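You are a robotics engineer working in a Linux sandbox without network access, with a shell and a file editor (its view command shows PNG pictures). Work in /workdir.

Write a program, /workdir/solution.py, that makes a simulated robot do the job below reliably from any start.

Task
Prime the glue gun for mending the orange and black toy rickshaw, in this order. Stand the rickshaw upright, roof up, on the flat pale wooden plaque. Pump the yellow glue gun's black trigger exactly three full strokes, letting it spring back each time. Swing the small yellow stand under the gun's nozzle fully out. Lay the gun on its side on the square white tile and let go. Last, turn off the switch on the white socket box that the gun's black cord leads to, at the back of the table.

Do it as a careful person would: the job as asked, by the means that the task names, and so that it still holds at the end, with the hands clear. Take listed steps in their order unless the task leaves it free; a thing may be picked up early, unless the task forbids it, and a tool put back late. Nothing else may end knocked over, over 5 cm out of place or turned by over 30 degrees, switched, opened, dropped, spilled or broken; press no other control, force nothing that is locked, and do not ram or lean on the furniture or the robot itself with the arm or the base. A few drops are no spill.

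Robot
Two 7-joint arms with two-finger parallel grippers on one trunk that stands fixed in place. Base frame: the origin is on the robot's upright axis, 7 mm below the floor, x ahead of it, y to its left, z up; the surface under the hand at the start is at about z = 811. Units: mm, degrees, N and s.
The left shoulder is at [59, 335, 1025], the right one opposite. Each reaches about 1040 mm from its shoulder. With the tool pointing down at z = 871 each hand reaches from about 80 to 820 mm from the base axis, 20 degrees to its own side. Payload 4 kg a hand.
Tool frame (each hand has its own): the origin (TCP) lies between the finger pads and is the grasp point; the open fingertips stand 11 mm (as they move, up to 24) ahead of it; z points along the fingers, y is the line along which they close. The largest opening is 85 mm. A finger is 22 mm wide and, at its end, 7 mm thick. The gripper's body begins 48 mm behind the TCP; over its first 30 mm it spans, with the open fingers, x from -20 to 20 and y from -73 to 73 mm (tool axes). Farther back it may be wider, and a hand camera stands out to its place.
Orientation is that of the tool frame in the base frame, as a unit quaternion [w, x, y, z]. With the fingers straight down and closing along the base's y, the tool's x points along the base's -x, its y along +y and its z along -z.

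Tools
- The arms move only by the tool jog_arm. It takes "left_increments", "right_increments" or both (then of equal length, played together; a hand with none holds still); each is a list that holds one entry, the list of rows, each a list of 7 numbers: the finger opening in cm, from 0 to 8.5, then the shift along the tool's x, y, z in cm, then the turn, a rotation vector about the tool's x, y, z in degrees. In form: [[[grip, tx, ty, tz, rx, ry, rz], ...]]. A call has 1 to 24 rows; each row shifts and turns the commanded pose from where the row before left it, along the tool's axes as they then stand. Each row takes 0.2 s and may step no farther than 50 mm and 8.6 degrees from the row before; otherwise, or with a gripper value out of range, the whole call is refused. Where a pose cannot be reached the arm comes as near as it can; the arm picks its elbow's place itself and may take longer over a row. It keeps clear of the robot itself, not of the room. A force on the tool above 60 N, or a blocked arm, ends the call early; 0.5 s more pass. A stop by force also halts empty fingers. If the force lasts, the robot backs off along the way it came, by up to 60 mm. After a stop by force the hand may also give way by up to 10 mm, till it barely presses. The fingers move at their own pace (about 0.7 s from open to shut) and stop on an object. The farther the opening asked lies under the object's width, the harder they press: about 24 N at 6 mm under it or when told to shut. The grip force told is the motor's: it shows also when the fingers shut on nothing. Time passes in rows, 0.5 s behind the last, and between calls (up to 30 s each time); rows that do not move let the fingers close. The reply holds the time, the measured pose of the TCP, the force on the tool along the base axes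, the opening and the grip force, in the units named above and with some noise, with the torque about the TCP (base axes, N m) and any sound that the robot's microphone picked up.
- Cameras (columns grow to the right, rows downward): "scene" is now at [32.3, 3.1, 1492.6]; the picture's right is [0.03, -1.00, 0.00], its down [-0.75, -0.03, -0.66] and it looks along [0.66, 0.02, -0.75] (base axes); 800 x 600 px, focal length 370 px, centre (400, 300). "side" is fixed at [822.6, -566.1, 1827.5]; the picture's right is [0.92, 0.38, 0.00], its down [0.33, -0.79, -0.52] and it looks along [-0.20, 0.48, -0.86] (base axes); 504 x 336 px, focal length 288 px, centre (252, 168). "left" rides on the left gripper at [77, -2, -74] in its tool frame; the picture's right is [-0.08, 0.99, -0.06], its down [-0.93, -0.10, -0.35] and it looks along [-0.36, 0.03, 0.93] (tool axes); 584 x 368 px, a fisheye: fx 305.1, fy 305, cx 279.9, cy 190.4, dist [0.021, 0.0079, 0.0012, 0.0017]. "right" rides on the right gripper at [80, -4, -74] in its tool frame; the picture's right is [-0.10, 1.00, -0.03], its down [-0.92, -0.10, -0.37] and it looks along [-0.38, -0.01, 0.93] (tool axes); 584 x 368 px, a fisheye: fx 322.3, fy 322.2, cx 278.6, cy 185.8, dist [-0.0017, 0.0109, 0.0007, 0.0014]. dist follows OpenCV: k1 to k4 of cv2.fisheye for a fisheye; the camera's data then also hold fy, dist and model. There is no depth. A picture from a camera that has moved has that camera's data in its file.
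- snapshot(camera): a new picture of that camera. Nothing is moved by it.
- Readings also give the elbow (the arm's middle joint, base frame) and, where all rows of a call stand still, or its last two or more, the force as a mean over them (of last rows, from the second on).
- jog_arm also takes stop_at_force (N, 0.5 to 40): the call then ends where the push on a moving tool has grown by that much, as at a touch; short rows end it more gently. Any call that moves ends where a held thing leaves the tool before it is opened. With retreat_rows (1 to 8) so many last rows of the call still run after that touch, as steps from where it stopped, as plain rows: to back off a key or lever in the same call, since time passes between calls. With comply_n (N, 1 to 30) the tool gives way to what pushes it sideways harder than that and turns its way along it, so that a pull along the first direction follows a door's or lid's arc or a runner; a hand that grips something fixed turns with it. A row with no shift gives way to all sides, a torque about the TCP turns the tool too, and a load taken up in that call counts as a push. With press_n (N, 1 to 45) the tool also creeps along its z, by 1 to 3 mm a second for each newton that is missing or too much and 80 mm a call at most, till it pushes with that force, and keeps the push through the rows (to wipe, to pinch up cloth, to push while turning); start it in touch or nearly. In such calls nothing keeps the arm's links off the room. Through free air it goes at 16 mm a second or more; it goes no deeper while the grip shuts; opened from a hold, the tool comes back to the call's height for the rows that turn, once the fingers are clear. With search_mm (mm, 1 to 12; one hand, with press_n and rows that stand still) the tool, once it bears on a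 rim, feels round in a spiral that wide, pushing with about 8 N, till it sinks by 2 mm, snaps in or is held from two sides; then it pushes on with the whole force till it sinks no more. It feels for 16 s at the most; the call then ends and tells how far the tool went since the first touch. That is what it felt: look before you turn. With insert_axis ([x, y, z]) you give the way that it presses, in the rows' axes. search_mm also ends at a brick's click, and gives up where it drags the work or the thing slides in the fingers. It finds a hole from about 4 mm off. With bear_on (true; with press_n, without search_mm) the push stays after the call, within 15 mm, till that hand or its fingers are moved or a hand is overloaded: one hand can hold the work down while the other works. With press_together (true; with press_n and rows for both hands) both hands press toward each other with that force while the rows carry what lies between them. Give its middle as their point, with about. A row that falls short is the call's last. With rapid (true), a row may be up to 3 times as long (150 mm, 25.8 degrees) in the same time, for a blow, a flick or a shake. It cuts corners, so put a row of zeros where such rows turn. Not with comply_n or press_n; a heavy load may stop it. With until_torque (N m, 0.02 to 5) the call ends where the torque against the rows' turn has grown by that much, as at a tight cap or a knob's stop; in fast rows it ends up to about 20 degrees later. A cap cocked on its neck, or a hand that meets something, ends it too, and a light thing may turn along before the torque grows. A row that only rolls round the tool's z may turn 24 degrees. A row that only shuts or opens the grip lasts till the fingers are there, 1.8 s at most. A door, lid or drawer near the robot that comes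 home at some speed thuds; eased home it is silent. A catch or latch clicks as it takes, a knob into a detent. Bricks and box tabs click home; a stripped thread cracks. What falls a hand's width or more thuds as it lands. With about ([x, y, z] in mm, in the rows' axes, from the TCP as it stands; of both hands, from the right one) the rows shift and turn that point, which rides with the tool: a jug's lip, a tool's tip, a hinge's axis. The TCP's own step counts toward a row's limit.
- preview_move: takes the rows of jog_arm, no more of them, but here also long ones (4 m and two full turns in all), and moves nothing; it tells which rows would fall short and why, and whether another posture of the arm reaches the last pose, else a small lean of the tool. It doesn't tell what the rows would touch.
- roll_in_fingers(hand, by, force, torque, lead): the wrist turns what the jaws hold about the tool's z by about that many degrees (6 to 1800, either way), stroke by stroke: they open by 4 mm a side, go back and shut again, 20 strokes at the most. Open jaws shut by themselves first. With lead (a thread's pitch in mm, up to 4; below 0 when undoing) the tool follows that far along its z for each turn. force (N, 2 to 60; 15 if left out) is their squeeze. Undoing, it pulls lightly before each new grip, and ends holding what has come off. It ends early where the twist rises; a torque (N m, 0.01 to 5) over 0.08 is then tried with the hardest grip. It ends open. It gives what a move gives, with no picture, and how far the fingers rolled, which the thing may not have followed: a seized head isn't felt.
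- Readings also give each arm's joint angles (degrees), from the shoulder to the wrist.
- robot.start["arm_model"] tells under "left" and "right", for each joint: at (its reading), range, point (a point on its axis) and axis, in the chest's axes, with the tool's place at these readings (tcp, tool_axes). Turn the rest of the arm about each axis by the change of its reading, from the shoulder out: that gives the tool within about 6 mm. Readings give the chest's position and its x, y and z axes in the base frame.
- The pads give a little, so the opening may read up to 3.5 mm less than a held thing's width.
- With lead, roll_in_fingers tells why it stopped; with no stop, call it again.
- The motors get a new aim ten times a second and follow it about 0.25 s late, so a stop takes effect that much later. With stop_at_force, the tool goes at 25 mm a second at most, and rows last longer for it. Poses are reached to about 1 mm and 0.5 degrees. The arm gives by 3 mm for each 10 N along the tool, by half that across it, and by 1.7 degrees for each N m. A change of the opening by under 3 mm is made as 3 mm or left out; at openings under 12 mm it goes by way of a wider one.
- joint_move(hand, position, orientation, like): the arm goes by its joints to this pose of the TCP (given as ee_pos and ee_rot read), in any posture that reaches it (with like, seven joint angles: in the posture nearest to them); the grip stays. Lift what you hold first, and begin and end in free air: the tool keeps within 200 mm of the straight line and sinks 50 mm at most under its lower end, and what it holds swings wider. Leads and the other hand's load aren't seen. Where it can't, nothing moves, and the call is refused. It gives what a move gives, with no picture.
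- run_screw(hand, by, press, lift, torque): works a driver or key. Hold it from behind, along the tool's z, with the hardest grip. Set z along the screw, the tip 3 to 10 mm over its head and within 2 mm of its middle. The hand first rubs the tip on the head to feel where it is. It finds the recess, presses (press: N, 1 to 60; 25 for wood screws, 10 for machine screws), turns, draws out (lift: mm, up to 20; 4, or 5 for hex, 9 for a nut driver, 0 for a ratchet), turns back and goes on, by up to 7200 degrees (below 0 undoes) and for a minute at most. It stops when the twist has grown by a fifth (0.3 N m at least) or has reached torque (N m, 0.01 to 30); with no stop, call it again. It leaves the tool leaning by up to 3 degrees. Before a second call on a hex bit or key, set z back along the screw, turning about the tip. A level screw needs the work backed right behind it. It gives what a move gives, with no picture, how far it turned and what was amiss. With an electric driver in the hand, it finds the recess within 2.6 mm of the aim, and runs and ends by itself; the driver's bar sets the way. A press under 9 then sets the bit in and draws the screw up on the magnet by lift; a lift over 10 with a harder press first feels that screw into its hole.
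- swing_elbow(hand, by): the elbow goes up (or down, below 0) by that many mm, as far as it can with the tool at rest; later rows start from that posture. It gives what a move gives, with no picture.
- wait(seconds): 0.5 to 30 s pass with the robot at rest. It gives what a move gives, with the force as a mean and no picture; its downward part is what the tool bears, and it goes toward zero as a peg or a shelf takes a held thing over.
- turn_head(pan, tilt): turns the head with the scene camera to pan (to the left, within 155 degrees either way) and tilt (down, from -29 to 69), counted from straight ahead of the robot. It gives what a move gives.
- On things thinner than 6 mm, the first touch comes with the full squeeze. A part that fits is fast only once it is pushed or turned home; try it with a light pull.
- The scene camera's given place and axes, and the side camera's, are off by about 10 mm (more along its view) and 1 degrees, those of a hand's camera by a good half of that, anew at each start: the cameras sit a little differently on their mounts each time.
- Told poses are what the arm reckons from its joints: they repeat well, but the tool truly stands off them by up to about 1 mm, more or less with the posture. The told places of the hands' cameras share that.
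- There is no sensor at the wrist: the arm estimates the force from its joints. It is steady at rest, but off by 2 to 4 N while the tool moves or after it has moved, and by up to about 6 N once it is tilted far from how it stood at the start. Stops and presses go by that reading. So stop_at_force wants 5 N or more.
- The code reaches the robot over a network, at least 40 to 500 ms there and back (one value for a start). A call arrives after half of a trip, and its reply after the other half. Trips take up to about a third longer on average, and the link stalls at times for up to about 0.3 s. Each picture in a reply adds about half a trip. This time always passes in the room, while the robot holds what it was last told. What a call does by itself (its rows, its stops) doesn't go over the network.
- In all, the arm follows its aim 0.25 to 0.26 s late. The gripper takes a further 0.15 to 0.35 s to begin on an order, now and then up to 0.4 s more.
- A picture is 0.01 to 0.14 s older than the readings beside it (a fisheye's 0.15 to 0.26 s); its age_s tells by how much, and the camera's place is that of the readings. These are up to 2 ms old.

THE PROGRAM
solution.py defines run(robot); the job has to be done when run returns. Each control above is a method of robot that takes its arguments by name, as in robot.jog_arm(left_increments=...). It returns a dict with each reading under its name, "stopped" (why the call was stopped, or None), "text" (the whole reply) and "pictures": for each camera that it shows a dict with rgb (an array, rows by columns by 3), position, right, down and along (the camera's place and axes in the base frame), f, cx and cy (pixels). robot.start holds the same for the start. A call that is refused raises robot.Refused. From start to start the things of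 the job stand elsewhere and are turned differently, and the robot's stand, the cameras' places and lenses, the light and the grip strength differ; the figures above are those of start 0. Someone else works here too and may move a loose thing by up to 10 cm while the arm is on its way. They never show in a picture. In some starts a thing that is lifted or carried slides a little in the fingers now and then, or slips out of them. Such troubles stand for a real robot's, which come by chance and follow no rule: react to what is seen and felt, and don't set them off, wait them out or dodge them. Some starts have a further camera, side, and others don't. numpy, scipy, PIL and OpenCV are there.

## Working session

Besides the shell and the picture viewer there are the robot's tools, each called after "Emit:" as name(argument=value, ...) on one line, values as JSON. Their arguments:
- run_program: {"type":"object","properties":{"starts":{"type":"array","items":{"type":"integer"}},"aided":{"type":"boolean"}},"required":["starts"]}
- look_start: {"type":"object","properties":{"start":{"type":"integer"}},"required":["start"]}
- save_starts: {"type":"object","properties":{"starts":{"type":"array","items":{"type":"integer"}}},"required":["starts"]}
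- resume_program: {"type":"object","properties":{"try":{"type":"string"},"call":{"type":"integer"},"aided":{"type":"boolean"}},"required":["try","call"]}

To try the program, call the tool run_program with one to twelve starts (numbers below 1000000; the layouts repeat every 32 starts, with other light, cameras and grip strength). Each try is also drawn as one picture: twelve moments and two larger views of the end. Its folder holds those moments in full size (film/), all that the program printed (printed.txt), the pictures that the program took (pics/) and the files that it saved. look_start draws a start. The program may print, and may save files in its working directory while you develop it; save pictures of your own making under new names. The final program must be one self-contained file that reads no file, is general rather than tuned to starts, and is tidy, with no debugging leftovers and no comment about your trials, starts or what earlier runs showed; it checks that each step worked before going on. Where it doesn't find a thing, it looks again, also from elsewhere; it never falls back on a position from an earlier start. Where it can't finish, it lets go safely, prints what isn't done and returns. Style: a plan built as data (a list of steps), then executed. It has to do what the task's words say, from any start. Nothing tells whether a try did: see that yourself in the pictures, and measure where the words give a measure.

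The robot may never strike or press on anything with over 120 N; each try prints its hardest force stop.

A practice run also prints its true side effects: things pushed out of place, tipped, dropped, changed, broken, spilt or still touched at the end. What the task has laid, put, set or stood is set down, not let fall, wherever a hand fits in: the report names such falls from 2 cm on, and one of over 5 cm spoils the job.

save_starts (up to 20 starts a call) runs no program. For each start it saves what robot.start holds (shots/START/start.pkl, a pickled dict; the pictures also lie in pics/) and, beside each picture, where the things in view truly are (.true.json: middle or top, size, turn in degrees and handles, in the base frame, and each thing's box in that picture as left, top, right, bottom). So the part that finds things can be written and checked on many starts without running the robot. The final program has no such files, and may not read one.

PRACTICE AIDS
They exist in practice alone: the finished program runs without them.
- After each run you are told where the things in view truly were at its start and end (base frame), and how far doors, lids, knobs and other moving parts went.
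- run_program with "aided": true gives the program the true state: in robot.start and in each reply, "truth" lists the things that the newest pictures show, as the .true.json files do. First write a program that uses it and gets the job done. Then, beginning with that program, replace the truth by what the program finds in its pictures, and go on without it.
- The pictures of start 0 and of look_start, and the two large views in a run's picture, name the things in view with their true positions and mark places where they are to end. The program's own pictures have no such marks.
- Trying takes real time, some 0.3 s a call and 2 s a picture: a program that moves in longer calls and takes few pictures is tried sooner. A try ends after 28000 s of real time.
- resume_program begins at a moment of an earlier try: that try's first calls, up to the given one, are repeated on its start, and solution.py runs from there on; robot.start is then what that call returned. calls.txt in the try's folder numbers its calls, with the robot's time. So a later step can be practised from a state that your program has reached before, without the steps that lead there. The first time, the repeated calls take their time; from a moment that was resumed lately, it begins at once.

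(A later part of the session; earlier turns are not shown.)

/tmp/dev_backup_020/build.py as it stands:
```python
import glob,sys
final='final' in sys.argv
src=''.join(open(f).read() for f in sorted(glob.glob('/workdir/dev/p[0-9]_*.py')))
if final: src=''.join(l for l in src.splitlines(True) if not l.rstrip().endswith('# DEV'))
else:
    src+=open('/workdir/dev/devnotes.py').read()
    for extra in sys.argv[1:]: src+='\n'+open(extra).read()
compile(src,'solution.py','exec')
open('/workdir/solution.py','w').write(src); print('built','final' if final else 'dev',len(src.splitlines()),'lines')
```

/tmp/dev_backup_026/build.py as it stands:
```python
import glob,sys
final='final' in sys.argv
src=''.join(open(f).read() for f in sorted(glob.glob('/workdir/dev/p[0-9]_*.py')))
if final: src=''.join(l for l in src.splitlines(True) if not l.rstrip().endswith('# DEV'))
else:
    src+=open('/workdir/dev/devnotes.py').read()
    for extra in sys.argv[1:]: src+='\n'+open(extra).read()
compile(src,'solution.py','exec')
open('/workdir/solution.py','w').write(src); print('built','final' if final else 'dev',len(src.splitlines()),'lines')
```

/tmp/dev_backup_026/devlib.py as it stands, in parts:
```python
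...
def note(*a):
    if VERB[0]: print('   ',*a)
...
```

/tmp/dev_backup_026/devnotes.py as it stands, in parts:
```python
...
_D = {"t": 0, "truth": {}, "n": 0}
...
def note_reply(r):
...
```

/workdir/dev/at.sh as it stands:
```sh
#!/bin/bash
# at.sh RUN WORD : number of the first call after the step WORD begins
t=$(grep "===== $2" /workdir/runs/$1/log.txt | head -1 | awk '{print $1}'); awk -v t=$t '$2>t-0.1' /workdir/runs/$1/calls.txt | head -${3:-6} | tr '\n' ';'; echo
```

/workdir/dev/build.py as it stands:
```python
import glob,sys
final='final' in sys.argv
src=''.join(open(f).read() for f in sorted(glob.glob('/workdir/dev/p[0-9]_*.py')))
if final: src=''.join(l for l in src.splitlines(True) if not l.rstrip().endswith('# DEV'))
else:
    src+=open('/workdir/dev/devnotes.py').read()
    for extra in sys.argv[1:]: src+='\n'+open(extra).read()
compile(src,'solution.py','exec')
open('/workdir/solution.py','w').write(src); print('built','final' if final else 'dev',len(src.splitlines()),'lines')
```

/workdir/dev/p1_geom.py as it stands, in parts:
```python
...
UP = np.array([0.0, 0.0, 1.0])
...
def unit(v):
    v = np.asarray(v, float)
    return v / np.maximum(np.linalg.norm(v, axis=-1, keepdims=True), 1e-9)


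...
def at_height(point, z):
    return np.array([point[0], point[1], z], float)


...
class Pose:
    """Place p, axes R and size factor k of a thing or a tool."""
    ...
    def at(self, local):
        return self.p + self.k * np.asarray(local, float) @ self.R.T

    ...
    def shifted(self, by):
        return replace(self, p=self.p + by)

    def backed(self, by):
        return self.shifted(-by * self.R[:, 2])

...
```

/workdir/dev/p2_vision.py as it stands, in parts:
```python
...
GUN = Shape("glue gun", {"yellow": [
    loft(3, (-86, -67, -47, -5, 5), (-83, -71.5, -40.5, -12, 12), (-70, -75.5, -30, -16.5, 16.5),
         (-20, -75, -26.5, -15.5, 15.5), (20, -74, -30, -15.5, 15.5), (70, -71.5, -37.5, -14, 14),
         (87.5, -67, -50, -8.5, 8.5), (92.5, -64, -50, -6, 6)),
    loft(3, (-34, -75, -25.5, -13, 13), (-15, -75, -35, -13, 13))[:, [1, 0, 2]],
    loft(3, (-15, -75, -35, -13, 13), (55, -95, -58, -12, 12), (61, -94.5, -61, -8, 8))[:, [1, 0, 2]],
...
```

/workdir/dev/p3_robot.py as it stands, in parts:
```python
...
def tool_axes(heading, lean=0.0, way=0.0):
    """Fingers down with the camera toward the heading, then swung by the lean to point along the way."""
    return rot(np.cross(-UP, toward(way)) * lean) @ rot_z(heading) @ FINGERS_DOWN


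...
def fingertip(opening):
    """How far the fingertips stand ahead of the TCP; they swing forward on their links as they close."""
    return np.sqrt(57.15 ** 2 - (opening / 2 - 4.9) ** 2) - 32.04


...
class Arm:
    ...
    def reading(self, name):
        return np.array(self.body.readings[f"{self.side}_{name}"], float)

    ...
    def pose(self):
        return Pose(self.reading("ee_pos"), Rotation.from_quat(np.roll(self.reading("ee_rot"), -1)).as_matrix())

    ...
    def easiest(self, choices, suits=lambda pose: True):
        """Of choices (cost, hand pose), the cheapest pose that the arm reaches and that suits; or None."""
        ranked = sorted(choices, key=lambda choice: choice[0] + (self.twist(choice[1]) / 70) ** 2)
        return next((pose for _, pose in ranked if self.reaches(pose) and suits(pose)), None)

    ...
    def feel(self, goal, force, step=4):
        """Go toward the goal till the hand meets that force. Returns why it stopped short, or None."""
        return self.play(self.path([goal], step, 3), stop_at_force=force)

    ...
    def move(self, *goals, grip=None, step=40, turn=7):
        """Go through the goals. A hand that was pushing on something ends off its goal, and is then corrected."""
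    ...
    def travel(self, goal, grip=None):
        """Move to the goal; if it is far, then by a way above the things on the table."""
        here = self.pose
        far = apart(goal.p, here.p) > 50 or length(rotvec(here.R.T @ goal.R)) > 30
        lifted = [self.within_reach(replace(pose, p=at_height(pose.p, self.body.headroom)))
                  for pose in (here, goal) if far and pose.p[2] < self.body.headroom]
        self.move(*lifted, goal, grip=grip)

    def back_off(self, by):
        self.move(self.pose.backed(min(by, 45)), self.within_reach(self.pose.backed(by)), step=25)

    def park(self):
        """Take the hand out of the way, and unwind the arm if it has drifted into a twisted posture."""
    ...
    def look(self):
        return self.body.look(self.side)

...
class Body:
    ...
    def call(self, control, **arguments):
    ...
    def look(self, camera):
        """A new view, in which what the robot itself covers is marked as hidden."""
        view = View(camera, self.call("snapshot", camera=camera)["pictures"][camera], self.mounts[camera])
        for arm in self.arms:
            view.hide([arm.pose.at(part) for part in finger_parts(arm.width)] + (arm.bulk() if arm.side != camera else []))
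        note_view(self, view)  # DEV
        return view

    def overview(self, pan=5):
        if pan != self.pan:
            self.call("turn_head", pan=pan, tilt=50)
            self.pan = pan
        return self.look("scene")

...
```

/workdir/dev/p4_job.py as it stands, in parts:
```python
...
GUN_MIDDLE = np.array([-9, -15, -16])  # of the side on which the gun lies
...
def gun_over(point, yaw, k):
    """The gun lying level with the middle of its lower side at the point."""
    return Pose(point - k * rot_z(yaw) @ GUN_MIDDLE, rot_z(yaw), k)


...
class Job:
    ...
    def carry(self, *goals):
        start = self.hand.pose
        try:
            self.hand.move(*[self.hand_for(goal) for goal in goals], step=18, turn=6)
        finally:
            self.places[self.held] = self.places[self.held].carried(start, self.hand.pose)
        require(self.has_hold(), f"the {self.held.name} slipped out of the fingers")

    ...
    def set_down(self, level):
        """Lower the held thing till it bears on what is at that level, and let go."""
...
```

```bash
cd /workdir && cat dev/p3_robot.py; cat dev/devnotes.py; cat dev/top.py; cat dev/sum.sh
```

```text
# ---------------------------------------------------------------- the robot

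HAND_LENGTH = 310  # from the wrist to the TCP
STRETCH = 715      # from the shoulder to the wrist, with the elbow still a little bent
FOLD = 295         # the same with the elbow nearly folded
GIVE = np.array([1.1, 1.1, 0.4])  # of a fingertip along the tool's axes, in mm to the newton
HARDEST_PUSH = 54  # in newtons
WIDE_OPEN = 85
PARKED = [-27, -13, 0, 102, 0, 82, 57]  # joint angles of either arm at rest, with the elbow up
FELL_SHORT = "fell short"
LENS = np.array([78, -3, -74])  # the hand camera in the tool frame
GAZE = unit([-0.3, 0, 0.95])    # a line of sight of that camera that passes well clear of the fingers


def tool_axes(heading, lean=0.0, way=0.0):
    """Fingers down with the camera toward the heading, then swung by the lean to point along the way."""
    return rot(np.cross(-UP, toward(way)) * lean) @ rot_z(heading) @ FINGERS_DOWN


def heading_and_lean(axes):
    lean = unit(np.cross(-UP, axes[:, 2])) * between(-UP, axes[:, 2])
    return azimuth((rot(-lean) @ axes)[:, 0]), lean


def fingertip(opening):
    """How far the fingertips stand ahead of the TCP; they swing forward on their links as they close."""
    return np.sqrt(57.15 ** 2 - (opening / 2 - 4.9) ** 2) - 32.04


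def finger_parts(opening):
    tip, half = fingertip(opening), opening / 2
    pad = np.concatenate([box((-13, 13), (half - 2, half + 9), [tip + 1]), box((-15, 15), (half - 2, half + 24), [tip - 45])])
    link = np.concatenate([box((-20, 20), (half - 4, half + 32), [tip - 40]), box((-22, 22), (0, max(45, half + 34)), [-70])])
    return [part * [1, side, 1] for part in (pad, link) for side in (1, -1)]


class Arm:
    def __init__(self, body, side):
        self.body = body
        self.side = side
        self.sign = 1 if side == "left" else -1
        self.shoulder = np.array([59.0, 335.0 * self.sign, 1025.0])
        self.grip = min(WIDE_OPEN, self.width)

    def reading(self, name):
        return np.array(self.body.readings[f"{self.side}_{name}"], float)

    @property
    def pose(self):
        return Pose(self.reading("ee_pos"), Rotation.from_quat(np.roll(self.reading("ee_rot"), -1)).as_matrix())

    @property
    def width(self):
        return float(self.reading("width"))

    def stretch(self, pose):
        return length(pose.backed(HAND_LENGTH).p - self.shoulder)

    def within_reach(self, pose):
        """The pose, drawn toward the shoulder by as much as it lies out of reach."""
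        return pose.shifted(-1.2 * max(0, self.stretch(pose) - STRETCH) * toward(azimuth(pose.p - self.shoulder)))

    def reaches(self, pose):
        return FOLD < self.stretch(pose) and self.stretch(pose.shifted(25 * UP)) < STRETCH and abs(self.twist(pose)) < 145

    def easiest(self, choices, suits=lambda pose: True):
        """Of choices (cost, hand pose), the cheapest pose that the arm reaches and that suits; or None."""
        ranked = sorted(choices, key=lambda choice: choice[0] + (self.twist(choice[1]) / 70) ** 2)
        return next((pose for _, pose in ranked if self.reaches(pose) and suits(pose)), None)

    def twist(self, pose):
        """How far the hand is turned from the middle of its range."""
        return wrap(heading_and_lean(pose.R)[0] - azimuth(pose.p - self.shoulder))

    def bulk(self):
        """Convex parts that enclose the palm, its camera and the arm."""
        hand = self.pose
        joints = [hand.backed(150).p, hand.backed(HAND_LENGTH).p, self.reading("elbow"), self.shoulder]
        cube = box((-42, 42), (-42, 42), (-42, 42))
        return [hand.at(box((-36, 36), (-44, 44), (-150, -65))), hand.at(box((30, 102), (-28, 28), (-125, -68))),
                *(spot + cube for a, b in zip(joints, joints[1:]) for spot in np.linspace(a, b, 7))]

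    def path(self, goals, step, turn):
        """Poses along straight lines through the goals; the hand turns the way round that its joint allows."""
        here = self.pose
        heading, lean = heading_and_lean(here.R)
        by_joint = azimuth(here.p - self.shoulder) - self.sign * self.reading("joint angles")[6]
        state = np.array([*here.p, by_joint + wrap(heading - by_joint), *lean])
        poses = []
        for goal in goals:
            heading, lean = heading_and_lean(goal.R)
            nearest = state[3] + wrap(heading - state[3])
            heading = nearest if abs(nearest - state[3]) < 15 else azimuth(goal.p - self.shoulder) + self.twist(goal)
            change = np.array([*goal.p, heading, *lean]) - state
            rows = int(max(length(change[:3]) / step, (abs(change[3]) + length(change[4:])) / turn)) + 1
            for _ in range(rows):
                state = state + change / rows
                poses.append(Pose(state[:3], rot(state[4:]) @ rot_z(state[3]) @ FINGERS_DOWN))
        return poses

    def play(self, poses, grip=None, **options):
        """Go through the poses, one to a row. Returns why the arm stopped short, or None."""
        self.grip = float(np.clip(self.grip if grip is None else grip, 0, WIDE_OPEN))
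        for first in range(0, len(poses), 24):
            part = poses[first:first + 24]
            rows = [[float(value) for value in (self.grip / 10, *(a.local(b.p) / 10), *rotvec(a.R.T @ b.R))]
                    for a, b in zip([self.pose, *part], part)]
            reply = self.body.call("jog_arm", **{f"{self.side}_increments": [rows]}, **options)
            stopped = reply["stopped"] or (FELL_SHORT if "out of reach" in reply["text"] else None)
            note_move(self, part[-1], stopped)  # DEV
            if stopped:
                return stopped
        return None

    def feel(self, goal, force, step=4):
        """Go toward the goal till the hand meets that force. Returns why it stopped short, or None."""
        return self.play(self.path([goal], step, 3), stop_at_force=force)

    def press(self, spot, way, done):
        """Feel toward the spot, push harder and harder along the way, and draw back. Returns whether it got done."""
        start, unloaded = self.pose, self.reading("ft_force")
        self.feel(spot, 6, step=2)
        gone = self.pose.p - start.p
        for force in range(8, HARDEST_PUSH, 4):
            if done():
                break
            here = self.pose
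            shift = here.R @ (GIVE * ((force * way + self.reading("ft_force") - unloaded) @ here.R))
            shift *= min(1, 7 / length(shift))
            gone += shift
            if self.play([here.shifted(share * shift) for share in (0.5, 1, 1, 1)]):
                break
        got_done = done()
        self.play(self.path([self.pose.shifted(-gone)], 15, 5))
        return got_done

    def move(self, *goals, grip=None, step=40, turn=7):
        """Go through the goals. A hand that was pushing on something ends off its goal, and is then corrected."""
        for route, tolerance in ((goals, 3), (goals[-1:], 9)):
            poses = self.path(route, step, turn)
            stopped = self.play([*poses, poses[-1]], grip)
            require(stopped in (None, FELL_SHORT), f"the {self.side} hand stopped on its way: {stopped}")
            if length(self.pose.p - goals[-1].p) < tolerance:
                return
        raise Trouble(f"the {self.side} hand {FELL_SHORT}")

    def set_grip(self, grip, rows=2):
        self.play([self.pose] * rows, grip)

    def travel(self, goal, grip=None):
        """Move to the goal; if it is far, then by a way above the things on the table."""
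        here = self.pose
        far = apart(goal.p, here.p) > 50 or length(rotvec(here.R.T @ goal.R)) > 30
        lifted = [self.within_reach(replace(pose, p=at_height(pose.p, self.body.headroom)))
                  for pose in (here, goal) if far and pose.p[2] < self.body.headroom]
        self.move(*lifted, goal, grip=grip)

    def back_off(self, by):
        self.move(self.pose.backed(min(by, 45)), self.within_reach(self.pose.backed(by)), step=25)

    def park(self):
        """Take the hand out of the way, and unwind the arm if it has drifted into a twisted posture."""
        rest = Pose(np.array([300.0, 460.0 * self.sign, 1130.0]), tool_axes(-30 * self.sign, 10, 30 * self.sign))
        if length(rest.p - self.pose.p) < 20:
            return
        self.travel(rest, WIDE_OPEN)
        if abs(self.reading("joint angles") - PARKED).max() > 35:
            with suppress(Trouble):
                self.body.call("joint_move", hand=self.side, position=rest.p.tolist(), like=PARKED,
                               orientation=np.roll(Rotation.from_matrix(rest.R).as_quat(), 1).tolist())
            note_move(self, rest, "unwound")  # DEV

    def look(self):
        return self.body.look(self.side)

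    def view(self, target, distance, turn=0, lean=15):
        """Take the hand camera to that distance from the target and look at it."""
        way = azimuth(target - self.shoulder)
        for tilt in range(lean, 66, 3):
            axes = tool_axes(way + turn, tilt, way)
            pose = Pose(target - axes @ (LENS + distance * GAZE), axes)
            pose = pose.backed(max(0, (pose.p[2] - self.body.headroom + 30) / axes[2, 2]))
            if self.stretch(pose) < STRETCH - 20:
                self.travel(pose, WIDE_OPEN)
                return self.look()
        raise Trouble("that place is too far off to look at")


class Body:
    """The robot with its newest readings and what is known of its cameras."""

    def __init__(self, robot):
        self.robot = robot
        self.readings = dict(robot.start)
        self.left, self.right = self.arms = Arm(self, "left"), Arm(self, "right")
        self.mounts = {camera: np.zeros(6) for camera in ("scene", "left", "right")}
        self.headroom = min(arm.pose.p[2] for arm in self.arms)
        self.pan = None
        self.clicks = 0

    def call(self, control, **arguments):
        try:
            reply = getattr(self.robot, control)(**arguments)
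        except self.robot.Refused as refusal:
            raise Trouble(f"the robot refused {control}: {refusal}") from refusal
        self.readings.update(reply)
        self.clicks += reply["text"].partition("heard:")[2].count("click")
        note_reply(reply)  # DEV
        return reply

    def look(self, camera):
        """A new view, in which what the robot itself covers is marked as hidden."""
        view = View(camera, self.call("snapshot", camera=camera)["pictures"][camera], self.mounts[camera])
        for arm in self.arms:
            view.hide([arm.pose.at(part) for part in finger_parts(arm.width)] + (arm.bulk() if arm.side != camera else []))
        note_view(self, view)  # DEV
        return view

    def overview(self, pan=5):
        if pan != self.pan:
            self.call("turn_head", pan=pan, tilt=50)
            self.pan = pan
        return self.look("scene")

    def overviews(self):
        """Views of the table from the head, with the hands out of the way: ahead, then to each side."""
        for pan in (5, -30, 30):
            for arm in self.arms:
                arm.park()
            yield self.overview(pan)

    def arm_for(self, point):
        """The arm that is nearer to the point; the other one makes room."""
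        near, far = sorted(self.arms, key=lambda arm: length(point - arm.shoulder))
        far.park()
        return near


import pickle as _pickle
np.set_printoptions(precision=1, suppress=True, linewidth=200)
_D = {"t": 0, "truth": {}, "n": 0}
_NAMES = {"glue gun": "glue gun", "rickshaw": "toy rickshaw", "plaque": "wooden plaque", "tile": "ceramic tile"}
def note(*a):
    with open("log.txt", "a") as f:
        print(f"{_D['t']:6.1f}", *[round(float(x), 2) if isinstance(x, (float, np.floating)) else x for x in a], file=f)
def note_reply(r):
    _D["t"] = r.get("time", _D["t"]) or _D["t"]
    for t in r.get("truth") or []:
        old = _D["truth"].get(t["name"])
        if old and t["name"] in _NAMES.values() and length(np.array(old["centre"]) - t["centre"]) > 4:
            note("      TRUE", t["name"], t["centre"], t.get("yaw"), t.get("tilt"))
        if old and "now" in t and abs(old["now"] - t["now"]) > 0.5: note("      TRUE", t["name"], t["now"])
        _D["truth"][t["name"]] = t
    for l in (r.get("text") or "").split("\n"):
        if l.startswith("heard"): note("     ", l)
def note_move(arm, goal, stopped):
    p = arm.pose; h, l = heading_and_lean(p.R)
    note("  mv", arm.side[0], p.p.round(), "h", round(h), "l", round(length(l)), "err", round(length(p.p - goal.p), 1), round(length(rotvec(p.R.T @ goal.R)), 1),
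         "F", arm.reading("ft_force"), "w", arm.width, float(arm.reading("grip_force")), "q", [round(x) for x in arm.reading("joint angles")], stopped or "")
def note_view(body, view):
    view.n = _D["n"]; _D["n"] += 1
    with open("views.pkl", "ab") as f:
        _pickle.dump(dict(camera=view.camera, mount=view.mount.copy(), hidden=np.packbits(view.hidden), t=_D["t"], truth={k: v for k, v in _D["truth"].items() if "gun" in k or "socket" in k or k in _NAMES.values()}), f)
    note("  view", view.n, view.camera)
def off_truth(shape, pose):
    T = _D["truth"]
    out = f"{pose.p} yaw {pose.yaw:.1f} tilt {between(pose.R[:, 2], UP):.1f}"
    try:
        if shape is SOCKET:
            t = T["socket switch"]; return out + f" ERR {pose.p - t['pivot'] + 2 * UP} {wrap(pose.yaw - azimuth(t['axis']) + 90):.1f}"
        t = T[_NAMES[shape.name]]
        out += f" ERR {pose.p - t['centre']} {wrap(pose.yaw - t['yaw'], shape.period):.1f}"
        if shape is GUN: out += f" {between(pose.R[:, 2], T['glue gun stand']['axis']):.1f} k {pose.k * 223 / t['size'][0]:.3f}"
    except KeyError:
        pass
    return out
exec(open('/workdir/dev/devlib.py').read())
# top.py n RUN... : the last n scene views of each run from above, round the tile
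ims=[]; n=int(sys.argv[1])
for d in sys.argv[2:]:
    F=sorted(glob.glob(f'/workdir/runs/{d}/pics/*_scene.png'),key=lambda p:int(os.path.basename(p).split('_')[0]))[-n:]
    r=pickle.load(open(f'/workdir/runs/{d}/views.pkl','rb')); t=np.array(r['truth']['ceramic tile']['centre'])
    for p in F:
        j=json.load(open(p[:-4]+'.json')); j['rgb']=np.array(Image.open(p).convert('RGB'))
        ims.append(rectv(View('scene',j,np.zeros(6)),Pose(t,rot_z(-90)),(-280,340),(-150,350),0.4,g=False))
mont(ims,n,'/tmp/m.png')
#!/bin/bash
# sum.sh RUNPREFIX : one line per try
for d in /workdir/runs/$1_start*; do
echo "$(basename $d): $(grep -E "=====|TROUBLE|STROKE|heard|STAND|LAMP" $d/log.txt | sed -E 's/  +/ /g; s/^ //; s/^([0-9]+)\.[0-9] ===== ([a-z]+) .*/|\1 \2/; s/^[0-9.]+ heard: (.*)/<\1>/; s/^[0-9.]+ STROKE [0-9] (.*)/(\1)/; s/^[0-9.]+ STAND (.*)/\1/; s/^[0-9.]+ LAMP/L/; s/the (left|right) hand stopped on its way: stopped in row [0-9]+ \([a-z]+ hand\): //' | cut -c1-70 | tr '\n' ' ')"
done
```

```bash
cd /workdir && cat > dev/x_cord.py <<'EOF'
def true_gun():
    T=_D['truth']; g=T['glue gun']; ex=unit(-np.array(T['glue gun trigger']['axis'])); ez=np.array(T['glue gun stand']['axis']); ez=unit(ez-ex*(ex@ez))
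    return Pose(np.array(g['centre']),np.c_[ex,np.cross(ez,ex),ez],g['size'][0]/223)
def run(robot):
    job=Job(robot); body=job.body; note_reply(robot.start); hand=job.hand
    body.overview(); t0=np.array(_D['truth']['ceramic tile']['centre']); top=t0+3*UP
    body.headroom=top[2]+170; hand.look()
    job.places[GUN]=g0=true_gun(); k=g0.k; job.held=GUN; job.held_width=38*k; hand.grip=38*k-16
    here=g0.at(GUN_MIDDLE)
    def rec(*a): T=_D['truth']; note('RES',*a,'tile',np.array(T['ceramic tile']['centre'])-t0,'gun',T['glue gun']['yaw'],T['glue gun']['tilt'],true_gun().at(GUN_MIDDLE)-t0)
    for f,yaw,h in STEPS:
        job.carry(gun_over(at_height(here+f*(top-here),top[2]+h),yaw,k)); body.overview(); rec(f,yaw,h)
    job.set_down(top[2]); hand.park(); body.overview(); rec('end')
STEPS=[(0,5,20),(0.1,95,20),(0.45,140,20),(1,145,14)]
EOF
python3 dev/build.py dev/x_cord.py
```

```text
built dev 1460 lines
```

Emit:
resume_program(try="028_start15", call=111, aided=true)

```text
start 15: the program ran to its end; ended at 264 s after 18 calls; force stops 0; side effects: none; picture: runs/032_start15/film.png
truly, at the start (base frame, mm): toy rickshaw middle [542.0, 315.0, 754.0], turned -141.0 degrees; wooden plaque middle [357.0, 208.0, 731.0], turned -112.0 degrees; glue gun trigger middle [637.0, 42.0, 745.0], slid to -0.0 (shut 0.0, open 14.0); glue gun stand middle [713.0, 42.0, 754.0], turned to 0.0 degrees (shut 0.0, open 80.0); glue gun middle [651.0, 58.0, 746.0], turned 9.0 degrees; ceramic tile middle [415.0, -175.0, 728.0], turned -172.0 degrees; socket switch middle [939.0, -378.0, 774.0], turned to 10.0 degrees (shut -10.0, open 10.0); toy truck middle [609.0, -180.0, 749.0], turned -76.0 degrees; rear axle middle [601.0, -147.0, 737.0],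 turned to 0.0 degrees (shut 0.0, open 360.0); front axle middle [617.0, -210.0, 737.0], turned to 0.0 degrees (shut 0.0, open 360.0); glue gun cord middle [615.0, -217.0, 731.0]; clay pot middle [637.0, -313.0, 758.0], turned -88.0 degrees; toy wheel middle [711.0, 232.0, 728.0], turned -88.0 degrees; red paint jar middle [715.0, 129.0, 743.0], turned -116.0 degrees; yellow paint jar middle [709.0, 99.0, 743.0], turned -148.0 degrees; toy wheel middle [722.0, 248.0, 728.0], turned -63.0 degrees
truly, at the end (base frame, mm): toy rickshaw middle [355.0, 206.0, 766.0], turned -113.0 degrees; wooden plaque middle [357.0, 207.0, 731.0], turned -112.0 degrees; glue gun trigger middle [422.0, -178.0, 745.0], slid to -0.0 (shut 0.0, open 14.0); glue gun stand middle [381.0, -128.0, 745.0], turned to 80.0 degrees (shut 0.0, open 80.0); glue gun middle [401.0, -179.0, 744.0], turned 144.0 degrees; ceramic tile middle [415.0, -175.0, 728.0], turned -172.0 degrees; socket switch middle [939.0, -378.0, 774.0], turned to 10.0 degrees (shut -10.0, open 10.0)
truly, parts that move: glue gun trigger slides from 0 (shut) to 14 (open) mm: -0 at the start, -0 to -0 on the way, -0 at the end; glue gun stand turns from 0 (shut) to 80 (open) degrees: 0 at the start, 0 to 80 on the way, 80 at the end; socket switch turns from -10 (shut) to 10 (open) degrees: 10 at the start, 10 to 10 on the way, 10 at the end; rear axle turns from 0 (shut) to 360 (open) degrees: 0 at the start, 0 to 5.4 on the way, 4.6 at the end; front axle turns from 0 (shut) to 360 (open) degrees: 0 at the start, 0 to 12.4 on the way, 11.6 at the end
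```

```bash
cd /workdir && grep RES runs/032_start15/log.txt; python3 dev/top.py 5 032_start15
```

```text
 235.4 RES 0 5 20 tile [0. 0. 0.] gun 5.0 0 [129.1 189.8  21.3]
 239.9 RES 0.1 95 20 tile [0. 0. 0.] gun 95.0 2 [116.9 171.7  21.2]
 242.8 RES 0.45 140 20 tile [0. 0. 0.] gun 140.0 1 [ 72.1 105.9  22.4]
 245.5 RES 1 145 14 tile [0. 0. 0.] gun 145.0 2 [ 0.4  2.2 16.2]
 263.1 RES end tile [0. 0. 0.] gun 144.0 3 [1.2 2.7 2.2]
```

View /tmp/m.png

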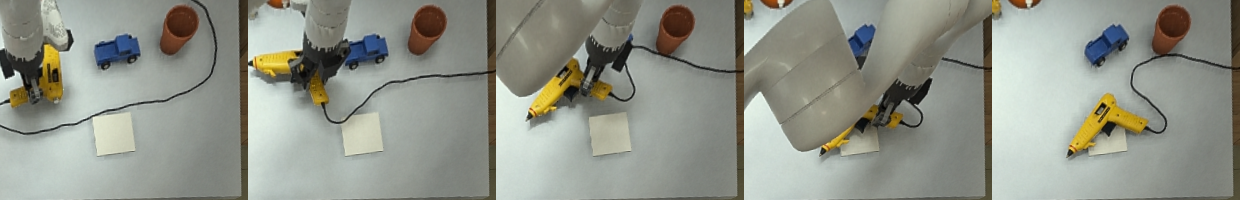

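```bash
cd /workdir && cat dev/strip.py; bash dev/at.sh 029_start20 lay; grep -n "=====" runs/029_start20/log.txt; cat dev/sec.sh
```

```text
exec(open('/workdir/dev/devlib.py').read())
# strip.py RUN cx cy half t0 t1 [max]: scene views from above
d=sys.argv[1]; cx,cy,h,t0,t1=map(float,sys.argv[2:7]); n=int(sys.argv[7]) if len(sys.argv)>7 else 4
V=[v for v in run_views(d) if v.camera=='scene' and t0<=v.t<=t1][:n]; T=run_table(d); P=Pose(np.array([cx,cy,T.p[2]]),rot_z(-90)); ims=[]
for v in V:
    v.hidden[:]=False; im=rectv(v,P,(-h,h),(-h,h),150/h,g=False); cv2.putText(im,f'{v.t}',(3,15),0,0.5,(0,0,255),1); ims.append(im)
mont(ims,4,sys.argv[8] if len(sys.argv)>8 else '/tmp/m.png')
148 305.1 s jog_arm;149 305.5 s snapshot;150 305.9 s snapshot;151 310.8 s jog_arm;152 313.2 s jog_arm;153 313.6 s snapshot;
1:   0.0 ===== find the things on the table
46:  83.7 ===== stand the rickshaw on the plaque
74: 111.8 ===== draw the glue gun back on its saucer
95: 136.7 ===== pump the trigger three full strokes
202: 258.0 ===== swing the stand fully out
234: 305.1 ===== lay the glue gun on the tile
260: 328.3 ===== turn off the switch on the socket box
#!/bin/bash
# sec.sh RUN FROM_T TO_T : log lines in a time window
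awk -v a=$2 -v b=$3 '$1>=a && $1<=b' /workdir/runs/$1/log.txt | grep -v ' view ' | sed 's/ {.*//; s/  */ /g; s/\[ /[/g; s/ \]/]/g; s/\. / /g; s/\.\]/]/g; s/stopped in row [0-9]* ([a-z]* hand): //; s/glue gun/gun/; s/toy rickshaw/toy/; s/ceramic //; s/ k [01].[0-9]*//' | cut -c2-${4:-125}
```

```bash
cd /workdir && bash dev/sec.sh 029_start20 305 329 150; cat > dev/x_cord.py <<'EOF'
def true_gun():
    T=_D['truth']; g=T['glue gun']; ex=unit(-np.array(T['glue gun trigger']['axis'])); ez=np.array(T['glue gun stand']['axis']); ez=unit(ez-ex*(ex@ez))
    return Pose(np.array(g['centre']),np.c_[ex,np.cross(ez,ex),ez],g['size'][0]/223)
def run(robot):
    job=Job(robot); body=job.body; note_reply(robot.start); hand=job.hand
    body.headroom=hand.pose.p[2]+120; job.helper.grip=0; job.helper.park()
    body.overview(); t0=np.array(_D['truth']['ceramic tile']['centre']); top=t0+3*UP
    body.headroom=top[2]+170; hand.look()
    job.places[GUN]=g0=true_gun(); k=g0.k; job.held=GUN; job.held_width=38*k; hand.grip=38*k-16
    here=g0.at(GUN_MIDDLE)
    def rec(*a): T=_D['truth']; note('RES',*a,'tile',np.array(T['ceramic tile']['centre'])-t0,'gun',T['glue gun']['yaw'],T['glue gun']['tilt'],true_gun().at(GUN_MIDDLE)-t0)
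    for f,yaw,h in STEPS:
        job.carry(gun_over(at_height(here+f*(top-here),top[2]+h),yaw,k)); body.overview(); rec(f,yaw,h)
    job.set_down(top[2]); hand.park(); body.overview(); rec('end')
STEPS=[(0,-85,200),(1,-115,200),(1,-115,14)]
EOF
python3 dev/build.py dev/x_cord.py
```

```text
305.1 mv r [483 -104 976] h -49 l 21 err 0.6 0.3 F [-0.5 -2.2 -0.3] w 0.0 27.2 q [-12, 30, -41, 93, -1, 57, -73] 
305.1 FOLLOW gun 0.82 [498.3 39.8 859.1] yaw -83.7 tilt 0.3 ERR [-1.7 -0.2 0.1] 0.3 0.3
305.1 STAND 136.0
305.1 ===== lay the gun on the tile
310.8 mv r [299 -460 1130] h 30 l 10 err 0.8 0.1 F [0.3 -0.1 -1.9] w 85.3 0.1 q [-55, -14, -19, 103, -6, 81, 67] 
313.2 TRUE gun [419.0, -43.0, 858.0] -97.0 0
313.2 mv l [433 19 872] h 8 l 0 err 1.1 0.3 F [0.2 2.2 -2.3] w 38.8 33.9 q [20, 38, -31, 92, 22, 55, -66] 
313.2 FOLLOW gun 0.96 [417.9 -42.7 858.6] yaw -97.6 tilt 1.6 ERR [-2.1 0.3 0.6] -0.6 1.6
313.2 FOLLOW tile 1.0 [329.6 -108.5 823.3] yaw 38.0 tilt 0.0 ERR [-0.4 0.5 -1.7] -0.0
318.7 TRUE gun [341.0, -123.0, 857.0] -111.0 2
318.7 TRUE tile [286.0, -127.0, 825.0] -155.0 0
318.7 mv l [369 -66 870] h -6 l 2 err 0.8 0.2 F [1.1 2.2 -0.4] w 38.8 33.8 q [31, 42, -35, 88, 24, 59, -65] 
319.9 TRUE gun [342.0, -123.0, 849.0] -111.0 2
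319.9 mv l [370 -66 862] h -6 l 2 err 0.7 0.1 F [1.7 2.7 -0.9] w 38.8 33.7 q [31, 43, -34, 88, 24, 58, -65] 
322.5 TRUE gun [342.0, -123.0, 843.0] -111.0 3
322.5 mv l [370 -66 856] h -6 l 3 err 4.0 0.7 F [1.1 3.2 3.8] w 38.8 33.6 q [31, 44, -34, 88, 24, 58, -65] 
324.9 TRUE gun [343.0, -123.0, 839.0] -110.0 7
324.9 mv l [370 -66 856] h -6 l 3 err 0.4 0.2 F [0.7 1.8 -1.9] w 58.8 0.0 q [31, 43, -34, 88, 24, 58, -65] 
327.1 mv l [374 -66 983] h -6 l 2 err 3.0 0.7 F [0.3 -0.9 -3.8] w 58.8 0.1 q [30, 35, -36, 77, 18, 76, -60] 
328.3 mv l [376 -66 986] h -6 l 3 err 0.5 0.1 F [0.5 0.9 -2.3] w 58.8 0.0 q [30, 36, -36, 75, 18, 77, -60] 
328.3 FOLLOW gun 0.91 [340.9 -122.8 841.3] yaw -110.3 tilt 4.5 ERR [-2.1 0.2 2.3] -0.3 2.0
328.3 FOLLOW tile 0.58 [329 -103 823.3] yaw 31.6 tilt 0.0 ERR [45 25 -1.7] 7.6
328.3 locate tile left [0.04, 0.08, 0.06, 0.0, 0.02, 0.02]
328.3 locate tile scene [0.1, 0.08, 0.03, 0.1, 0.06, 0.05]
328.3 -> [329 -103 823.3] yaw 31.6 tilt 0.0 ERR [45 25 -1.7] 7.6
328.3 ===== turn off the switch on the socket box
built dev 1461 lines
```

Emit:
resume_program(try="029_start20", call=148, aided=true)

```text
start 20: the program ran to its end; ended at 337 s after 17 calls; force stops 0; side effects: none; picture: runs/033_start20/film.png
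truly, at the start (base frame, mm): toy rickshaw middle [499.0, 486.0, 853.0], turned 3.0 degrees; wooden plaque middle [243.0, 475.0, 827.0], turned 32.0 degrees; glue gun trigger middle [589.0, 77.0, 843.0], slid to -0.0 (shut 0.0, open 15.0); glue gun stand middle [674.0, 76.0, 853.0], turned to 0.0 degrees (shut 0.0, open 80.0); glue gun middle [605.0, 95.0, 845.0], turned 9.0 degrees; ceramic tile middle [331.0, -108.0, 825.0], turned -141.0 degrees; socket switch middle [924.0, -394.0, 875.0], turned to 10.0 degrees (shut -10.0, open 10.0); toy truck middle [557.0, -171.0, 848.0], turned -76.0 degrees; rear axle middle [548.0, -134.0, 834.0], turned to 0.0 degrees (shut 0.0, open 360.0); glue gun cord middle [542.0, -203.0, 828.0]; toy wheel middle [464.0, 459.0, 830.0], turned -1.0 degrees; front axle middle [565.0, -205.0, 834.0], turned to 0.0 degrees (shut 0.0, open 360.0); toy wheel middle [673.0, 288.0, 824.0], turned -88.0 degrees; red paint jar middle [677.0, 173.0, 841.0], turned -116.0 degrees; toy wheel middle [685.0, 305.0, 824.0], turned -63.0 degrees; yellow paint jar middle [669.0, 139.0, 841.0], turned -148.0 degrees
truly, at the end (base frame, mm): toy rickshaw middle [244.0, 475.0, 866.0], turned -15.0 degrees; wooden plaque middle [243.0, 475.0, 827.0], turned 32.0 degrees; glue gun trigger middle [337.0, -100.0, 841.0], slid to -0.0 (shut 0.0, open 15.0); glue gun stand middle [292.0, -157.0, 842.0], turned to 80.0 degrees (shut 0.0, open 80.0); glue gun middle [343.0, -124.0, 839.0], turned -114.0 degrees; ceramic tile middle [282.0, -126.0, 825.0], turned -158.0 degrees; socket switch middle [924.0, -394.0, 875.0], turned to 10.0 degrees (shut -10.0, open 10.0); toy wheel middle [203.0, 460.0, 843.0], turned -40.0 degrees; clay pot middle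 [588.0, -319.0, 858.0], turned -88.0 degrees
truly, parts that move: glue gun trigger slides from 0 (shut) to 15 (open) mm: -0 at the start, -0 to 15.1 on the way, -0 at the end; glue gun stand turns from 0 (shut) to 80 (open) degrees: 0 at the start, 0 to 80 on the way, 80 at the end; socket switch turns from -10 (shut) to 10 (open) degrees: 10 at the start, 10 to 10 on the way, 10 at the end; rear axle turns from 0 (shut) to 360 (open) degrees: 0 at the start, 0 to 0 on the way, 0 at the end; front axle turns from 0 (shut) to 360 (open) degrees: 0 at the start, 0 to 0 on the way, 0 at the end
```

```bash
cd /workdir && grep RES runs/033_start20/log.txt; python3 dev/top.py 5 033_start20
```

```text
 315.1 RES 0 -85 200 tile [0. 0. 0.] gun -85.0 0 [152.  154.8 202.7]
 319.0 RES 1 -115 200 tile [0. 0. 0.] gun -115.0 0 [ -0.    0.7 202.7]
 322.9 RES 1 -115 14 tile [-48. -17.   0.] gun -115.0 0 [-0.   0.5 16.6]
 336.7 RES end tile [-49. -18.   0.] gun -114.0 7 [ 0.1 -0.7 -0.3]
```

View /tmp/m.png

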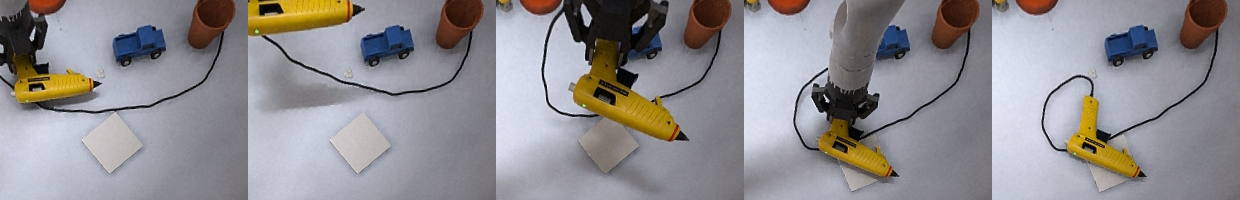

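```bash
cd /workdir && cat > dev/x_cord.py <<'EOF'
def true_gun():
    T=_D['truth']; g=T['glue gun']; ex=unit(-np.array(T['glue gun trigger']['axis'])); ez=np.array(T['glue gun stand']['axis']); ez=unit(ez-ex*(ex@ez))
    return Pose(np.array(g['centre']),np.c_[ex,np.cross(ez,ex),ez],g['size'][0]/223)
def run(robot):
    job=Job(robot); body=job.body; note_reply(robot.start); hand=job.hand; helper=job.helper
    body.headroom=hand.pose.p[2]+120; job.helper.grip=0; job.helper.park()
    body.overview(); t0=np.array(_D['truth']['ceramic tile']['centre']); top=t0+3*UP
    body.headroom=top[2]+170; hand.look()
    job.places[GUN]=g0=true_gun(); k=g0.k; job.held=GUN; job.held_width=38*k; hand.grip=38*k-16
    here=g0.at(GUN_MIDDLE)
    def rec(*a): body.overview(); T=_D['truth']; note('RES',*a,'tile',np.array(T['ceramic tile']['centre'])-t0,T['ceramic tile']['yaw'],'gun',T['glue gun']['yaw'],T['glue gun']['tilt'],true_gun().at(GUN_MIDDLE)-t0)
    goal=gun_over(top+14*UP,-115,k)
    look=goal.shifted(-120*goal.R[:,0]+HOP*UP)
    job.carry(g0.shifted(HOP*UP),look); rec('look')
    tip=at_height(goal.at([19,13,0]),top[2])
    push=helper.easiest((abs(a),Pose(tip,tool_axes(goal.yaw+45+a,35,goal.yaw+225+a)).backed(fingertip(0))) for a in (0,15,-15,30))
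    helper.travel(push.backed(110),0); helper.move(push.backed(15)); helper.feel(push.shifted(-5*UP),8,step=1.5); note('F',helper.reading('ft_force'))
    job.carry(goal.shifted(HOP*UP),goal); rec('in')
    job.set_down(top[2]); helper.back_off(110); helper.park(); hand.park(); rec('end')
    body.call('wait',seconds=30); rec('later')
HOP=0
EOF
python3 dev/build.py dev/x_cord.py
```

```text
built dev 1467 lines
```

Emit:
resume_program(try="029_start20", call=148, aided=true)

```text
start 20: the program ran to its end; ended at 379 s after 21 calls; force stops 0; side effects: none; picture: runs/034_start20/film.png
truly, at the start (base frame, mm): toy rickshaw middle [499.0, 486.0, 853.0], turned 3.0 degrees; wooden plaque middle [243.0, 475.0, 827.0], turned 32.0 degrees; glue gun trigger middle [589.0, 77.0, 843.0], slid to -0.0 (shut 0.0, open 15.0); glue gun stand middle [674.0, 76.0, 853.0], turned to 0.0 degrees (shut 0.0, open 80.0); glue gun middle [605.0, 95.0, 845.0], turned 9.0 degrees; ceramic tile middle [331.0, -108.0, 825.0], turned -141.0 degrees; socket switch middle [924.0, -394.0, 875.0], turned to 10.0 degrees (shut -10.0, open 10.0); toy truck middle [557.0, -171.0, 848.0], turned -76.0 degrees; rear axle middle [548.0, -134.0, 834.0], turned to 0.0 degrees (shut 0.0, open 360.0); glue gun cord middle [542.0, -203.0, 828.0]; toy wheel middle [464.0, 459.0, 830.0], turned -1.0 degrees; front axle middle [565.0, -205.0, 834.0], turned to 0.0 degrees (shut 0.0, open 360.0); toy wheel middle [673.0, 288.0, 824.0], turned -88.0 degrees; red paint jar middle [677.0, 173.0, 841.0], turned -116.0 degrees; toy wheel middle [685.0, 305.0, 824.0], turned -63.0 degrees; yellow paint jar middle [669.0, 139.0, 841.0], turned -148.0 degrees
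truly, at the end (base frame, mm): toy rickshaw middle [244.0, 475.0, 866.0], turned -15.0 degrees; wooden plaque middle [243.0, 475.0, 827.0], turned 32.0 degrees; glue gun trigger middle [339.0, -97.0, 842.0], slid to -0.0 (shut 0.0, open 15.0); glue gun stand middle [295.0, -154.0, 842.0], turned to 80.0 degrees (shut 0.0, open 80.0); glue gun middle [346.0, -120.0, 840.0], turned -113.0 degrees; ceramic tile middle [323.0, -110.0, 825.0], turned -143.0 degrees; socket switch middle [924.0, -394.0, 875.0], turned to 10.0 degrees (shut -10.0, open 10.0); toy wheel middle [203.0, 460.0, 843.0], turned -40.0 degrees; clay pot middle [588.0, -319.0, 858.0], turned -88.0 degrees
truly, parts that move: glue gun trigger slides from 0 (shut) to 15 (open) mm: -0 at the start, -0 to -0 on the way, -0 at the end; glue gun stand turns from 0 (shut) to 80 (open) degrees: 0 at the start, 0 to 80 on the way, 80 at the end; socket switch turns from -10 (shut) to 10 (open) degrees: 10 at the start, 10 to 10 on the way, 10 at the end; rear axle turns from 0 (shut) to 360 (open) degrees: 0 at the start, 0 to 0 on the way, 0 at the end; front axle turns from 0 (shut) to 360 (open) degrees: 0 at the start, 0 to 0 on the way, 0 at the end
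```

```bash
cd /workdir && grep -E "RES| F " runs/034_start20/log.txt | cut -c1-170; python3 dev/top.py 5 034_start20
```

```text
 309.6   mv r [ 299. -460. 1130.] h 30 l 10 err 1.4 0.3 F [ 0.4 -2.7 -3.3] w 85.3 0.1 q [-55, -14, -18, 103, -6, 80, 67] 
 314.3   mv l [423.  42. 872.] h -10 l 1 err 0.6 0.4 F [ 0.   1.4 -4.4] w 38.8 33.6 q [15, 37, -36, 96, 25, 55, -51] 
 314.3 RES look tile [0. 0. 0.] -141.0 gun -115.0 2 [ 50.5 109.8  15.5]
 320.4   mv r [ 372. -218.  938.] h -70 l 35 err 0.5 0.3 F [ 1.4 -2.1 -2.8] w 0.0 26.6 q [-36, 27, -36, 113, -20, 60, -58] 
 322.2   mv r [ 352. -167.  861.] h -70 l 35 err 0.7 0.3 F [-0.8 -1.  -1.3] w 0.0 27.2 q [-27, 35, -36, 122, -22, 40, -57] 
 324.8   mv r [ 352. -164.  854.] h -70 l 35 err 12.0 0.2 F [-1.1 -2.9  3.7] w 0.0 26.7 q [-26, 36, -36, 122, -22, 39, -57] stopped in row 9 (right hand): the force on th
 324.8 F [-1.1 -2.9  3.7]
 327.4   mv l [372. -67. 872.] h -10 l 1 err 0.3 0.2 F [-0.2 -0.4 -3. ] w 38.8 34.2 q [31, 41, -34, 88, 25, 58, -62] 
 327.4 RES in tile [-4. -1.  0.] -143.0 gun -115.0 5 [ 0.3  1.  12.2]
 329.1   mv l [372. -67. 865.] h -10 l 1 err 0.7 0.5 F [ 0.5  0.4 -2.1] w 38.8 33.8 q [31, 42, -33, 89, 25, 57, -62] 
 331.5   mv l [373. -67. 858.] h -10 l 1 err 4.3 0.4 F [-1.5  2.3 -2.7] w 38.8 34.3 q [32, 42, -33, 89, 25, 57, -62] stopped in row 8 (left hand): the force on the tool c
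 333.2   mv l [372. -67. 859.] h -10 l 0 err 0.2 0.5 F [-2.3  2.4 -0.7] w 58.8 0.0 q [32, 42, -32, 89, 26, 56, -63] 
 335.4   mv l [372. -67. 990.] h -10 l 0 err 1.3 0.1 F [-0.9  1.3 -0.1] w 58.8 0.0 q [32, 34, -35, 77, 19, 75, -57] 
 337.4   mv r [ 373. -223.  944.] h -70 l 35 err 0.3 0.0 F [ 0.2 -2.5 -2.4] w 0.0 26.7 q [-35, 26, -34, 112, -21, 62, -56] 
 343.0   mv r [ 299. -460. 1130.] h 30 l 10 err 0.8 0.1 F [ 0.5 -1.2 -2.9] w 85.3 0.2 q [-56, -14, -20, 102, -6, 81, 67] 
 347.1   mv l [ 301.  460. 1129.] h -30 l 10 err 1.5 0.4 F [ 0.   1.9 -1.9] w 84.8 0.0 q [-21, -13, 6, 103, 2, 80, 56] 
 347.1 RES end tile [-8. -2.  0.] -143.0 gun -113.0 5 [3.3 3.2 0.4]
 378.4 RES later tile [-8. -2.  0.] -143.0 gun -113.0 5 [3.3 3.2 0.4]
```

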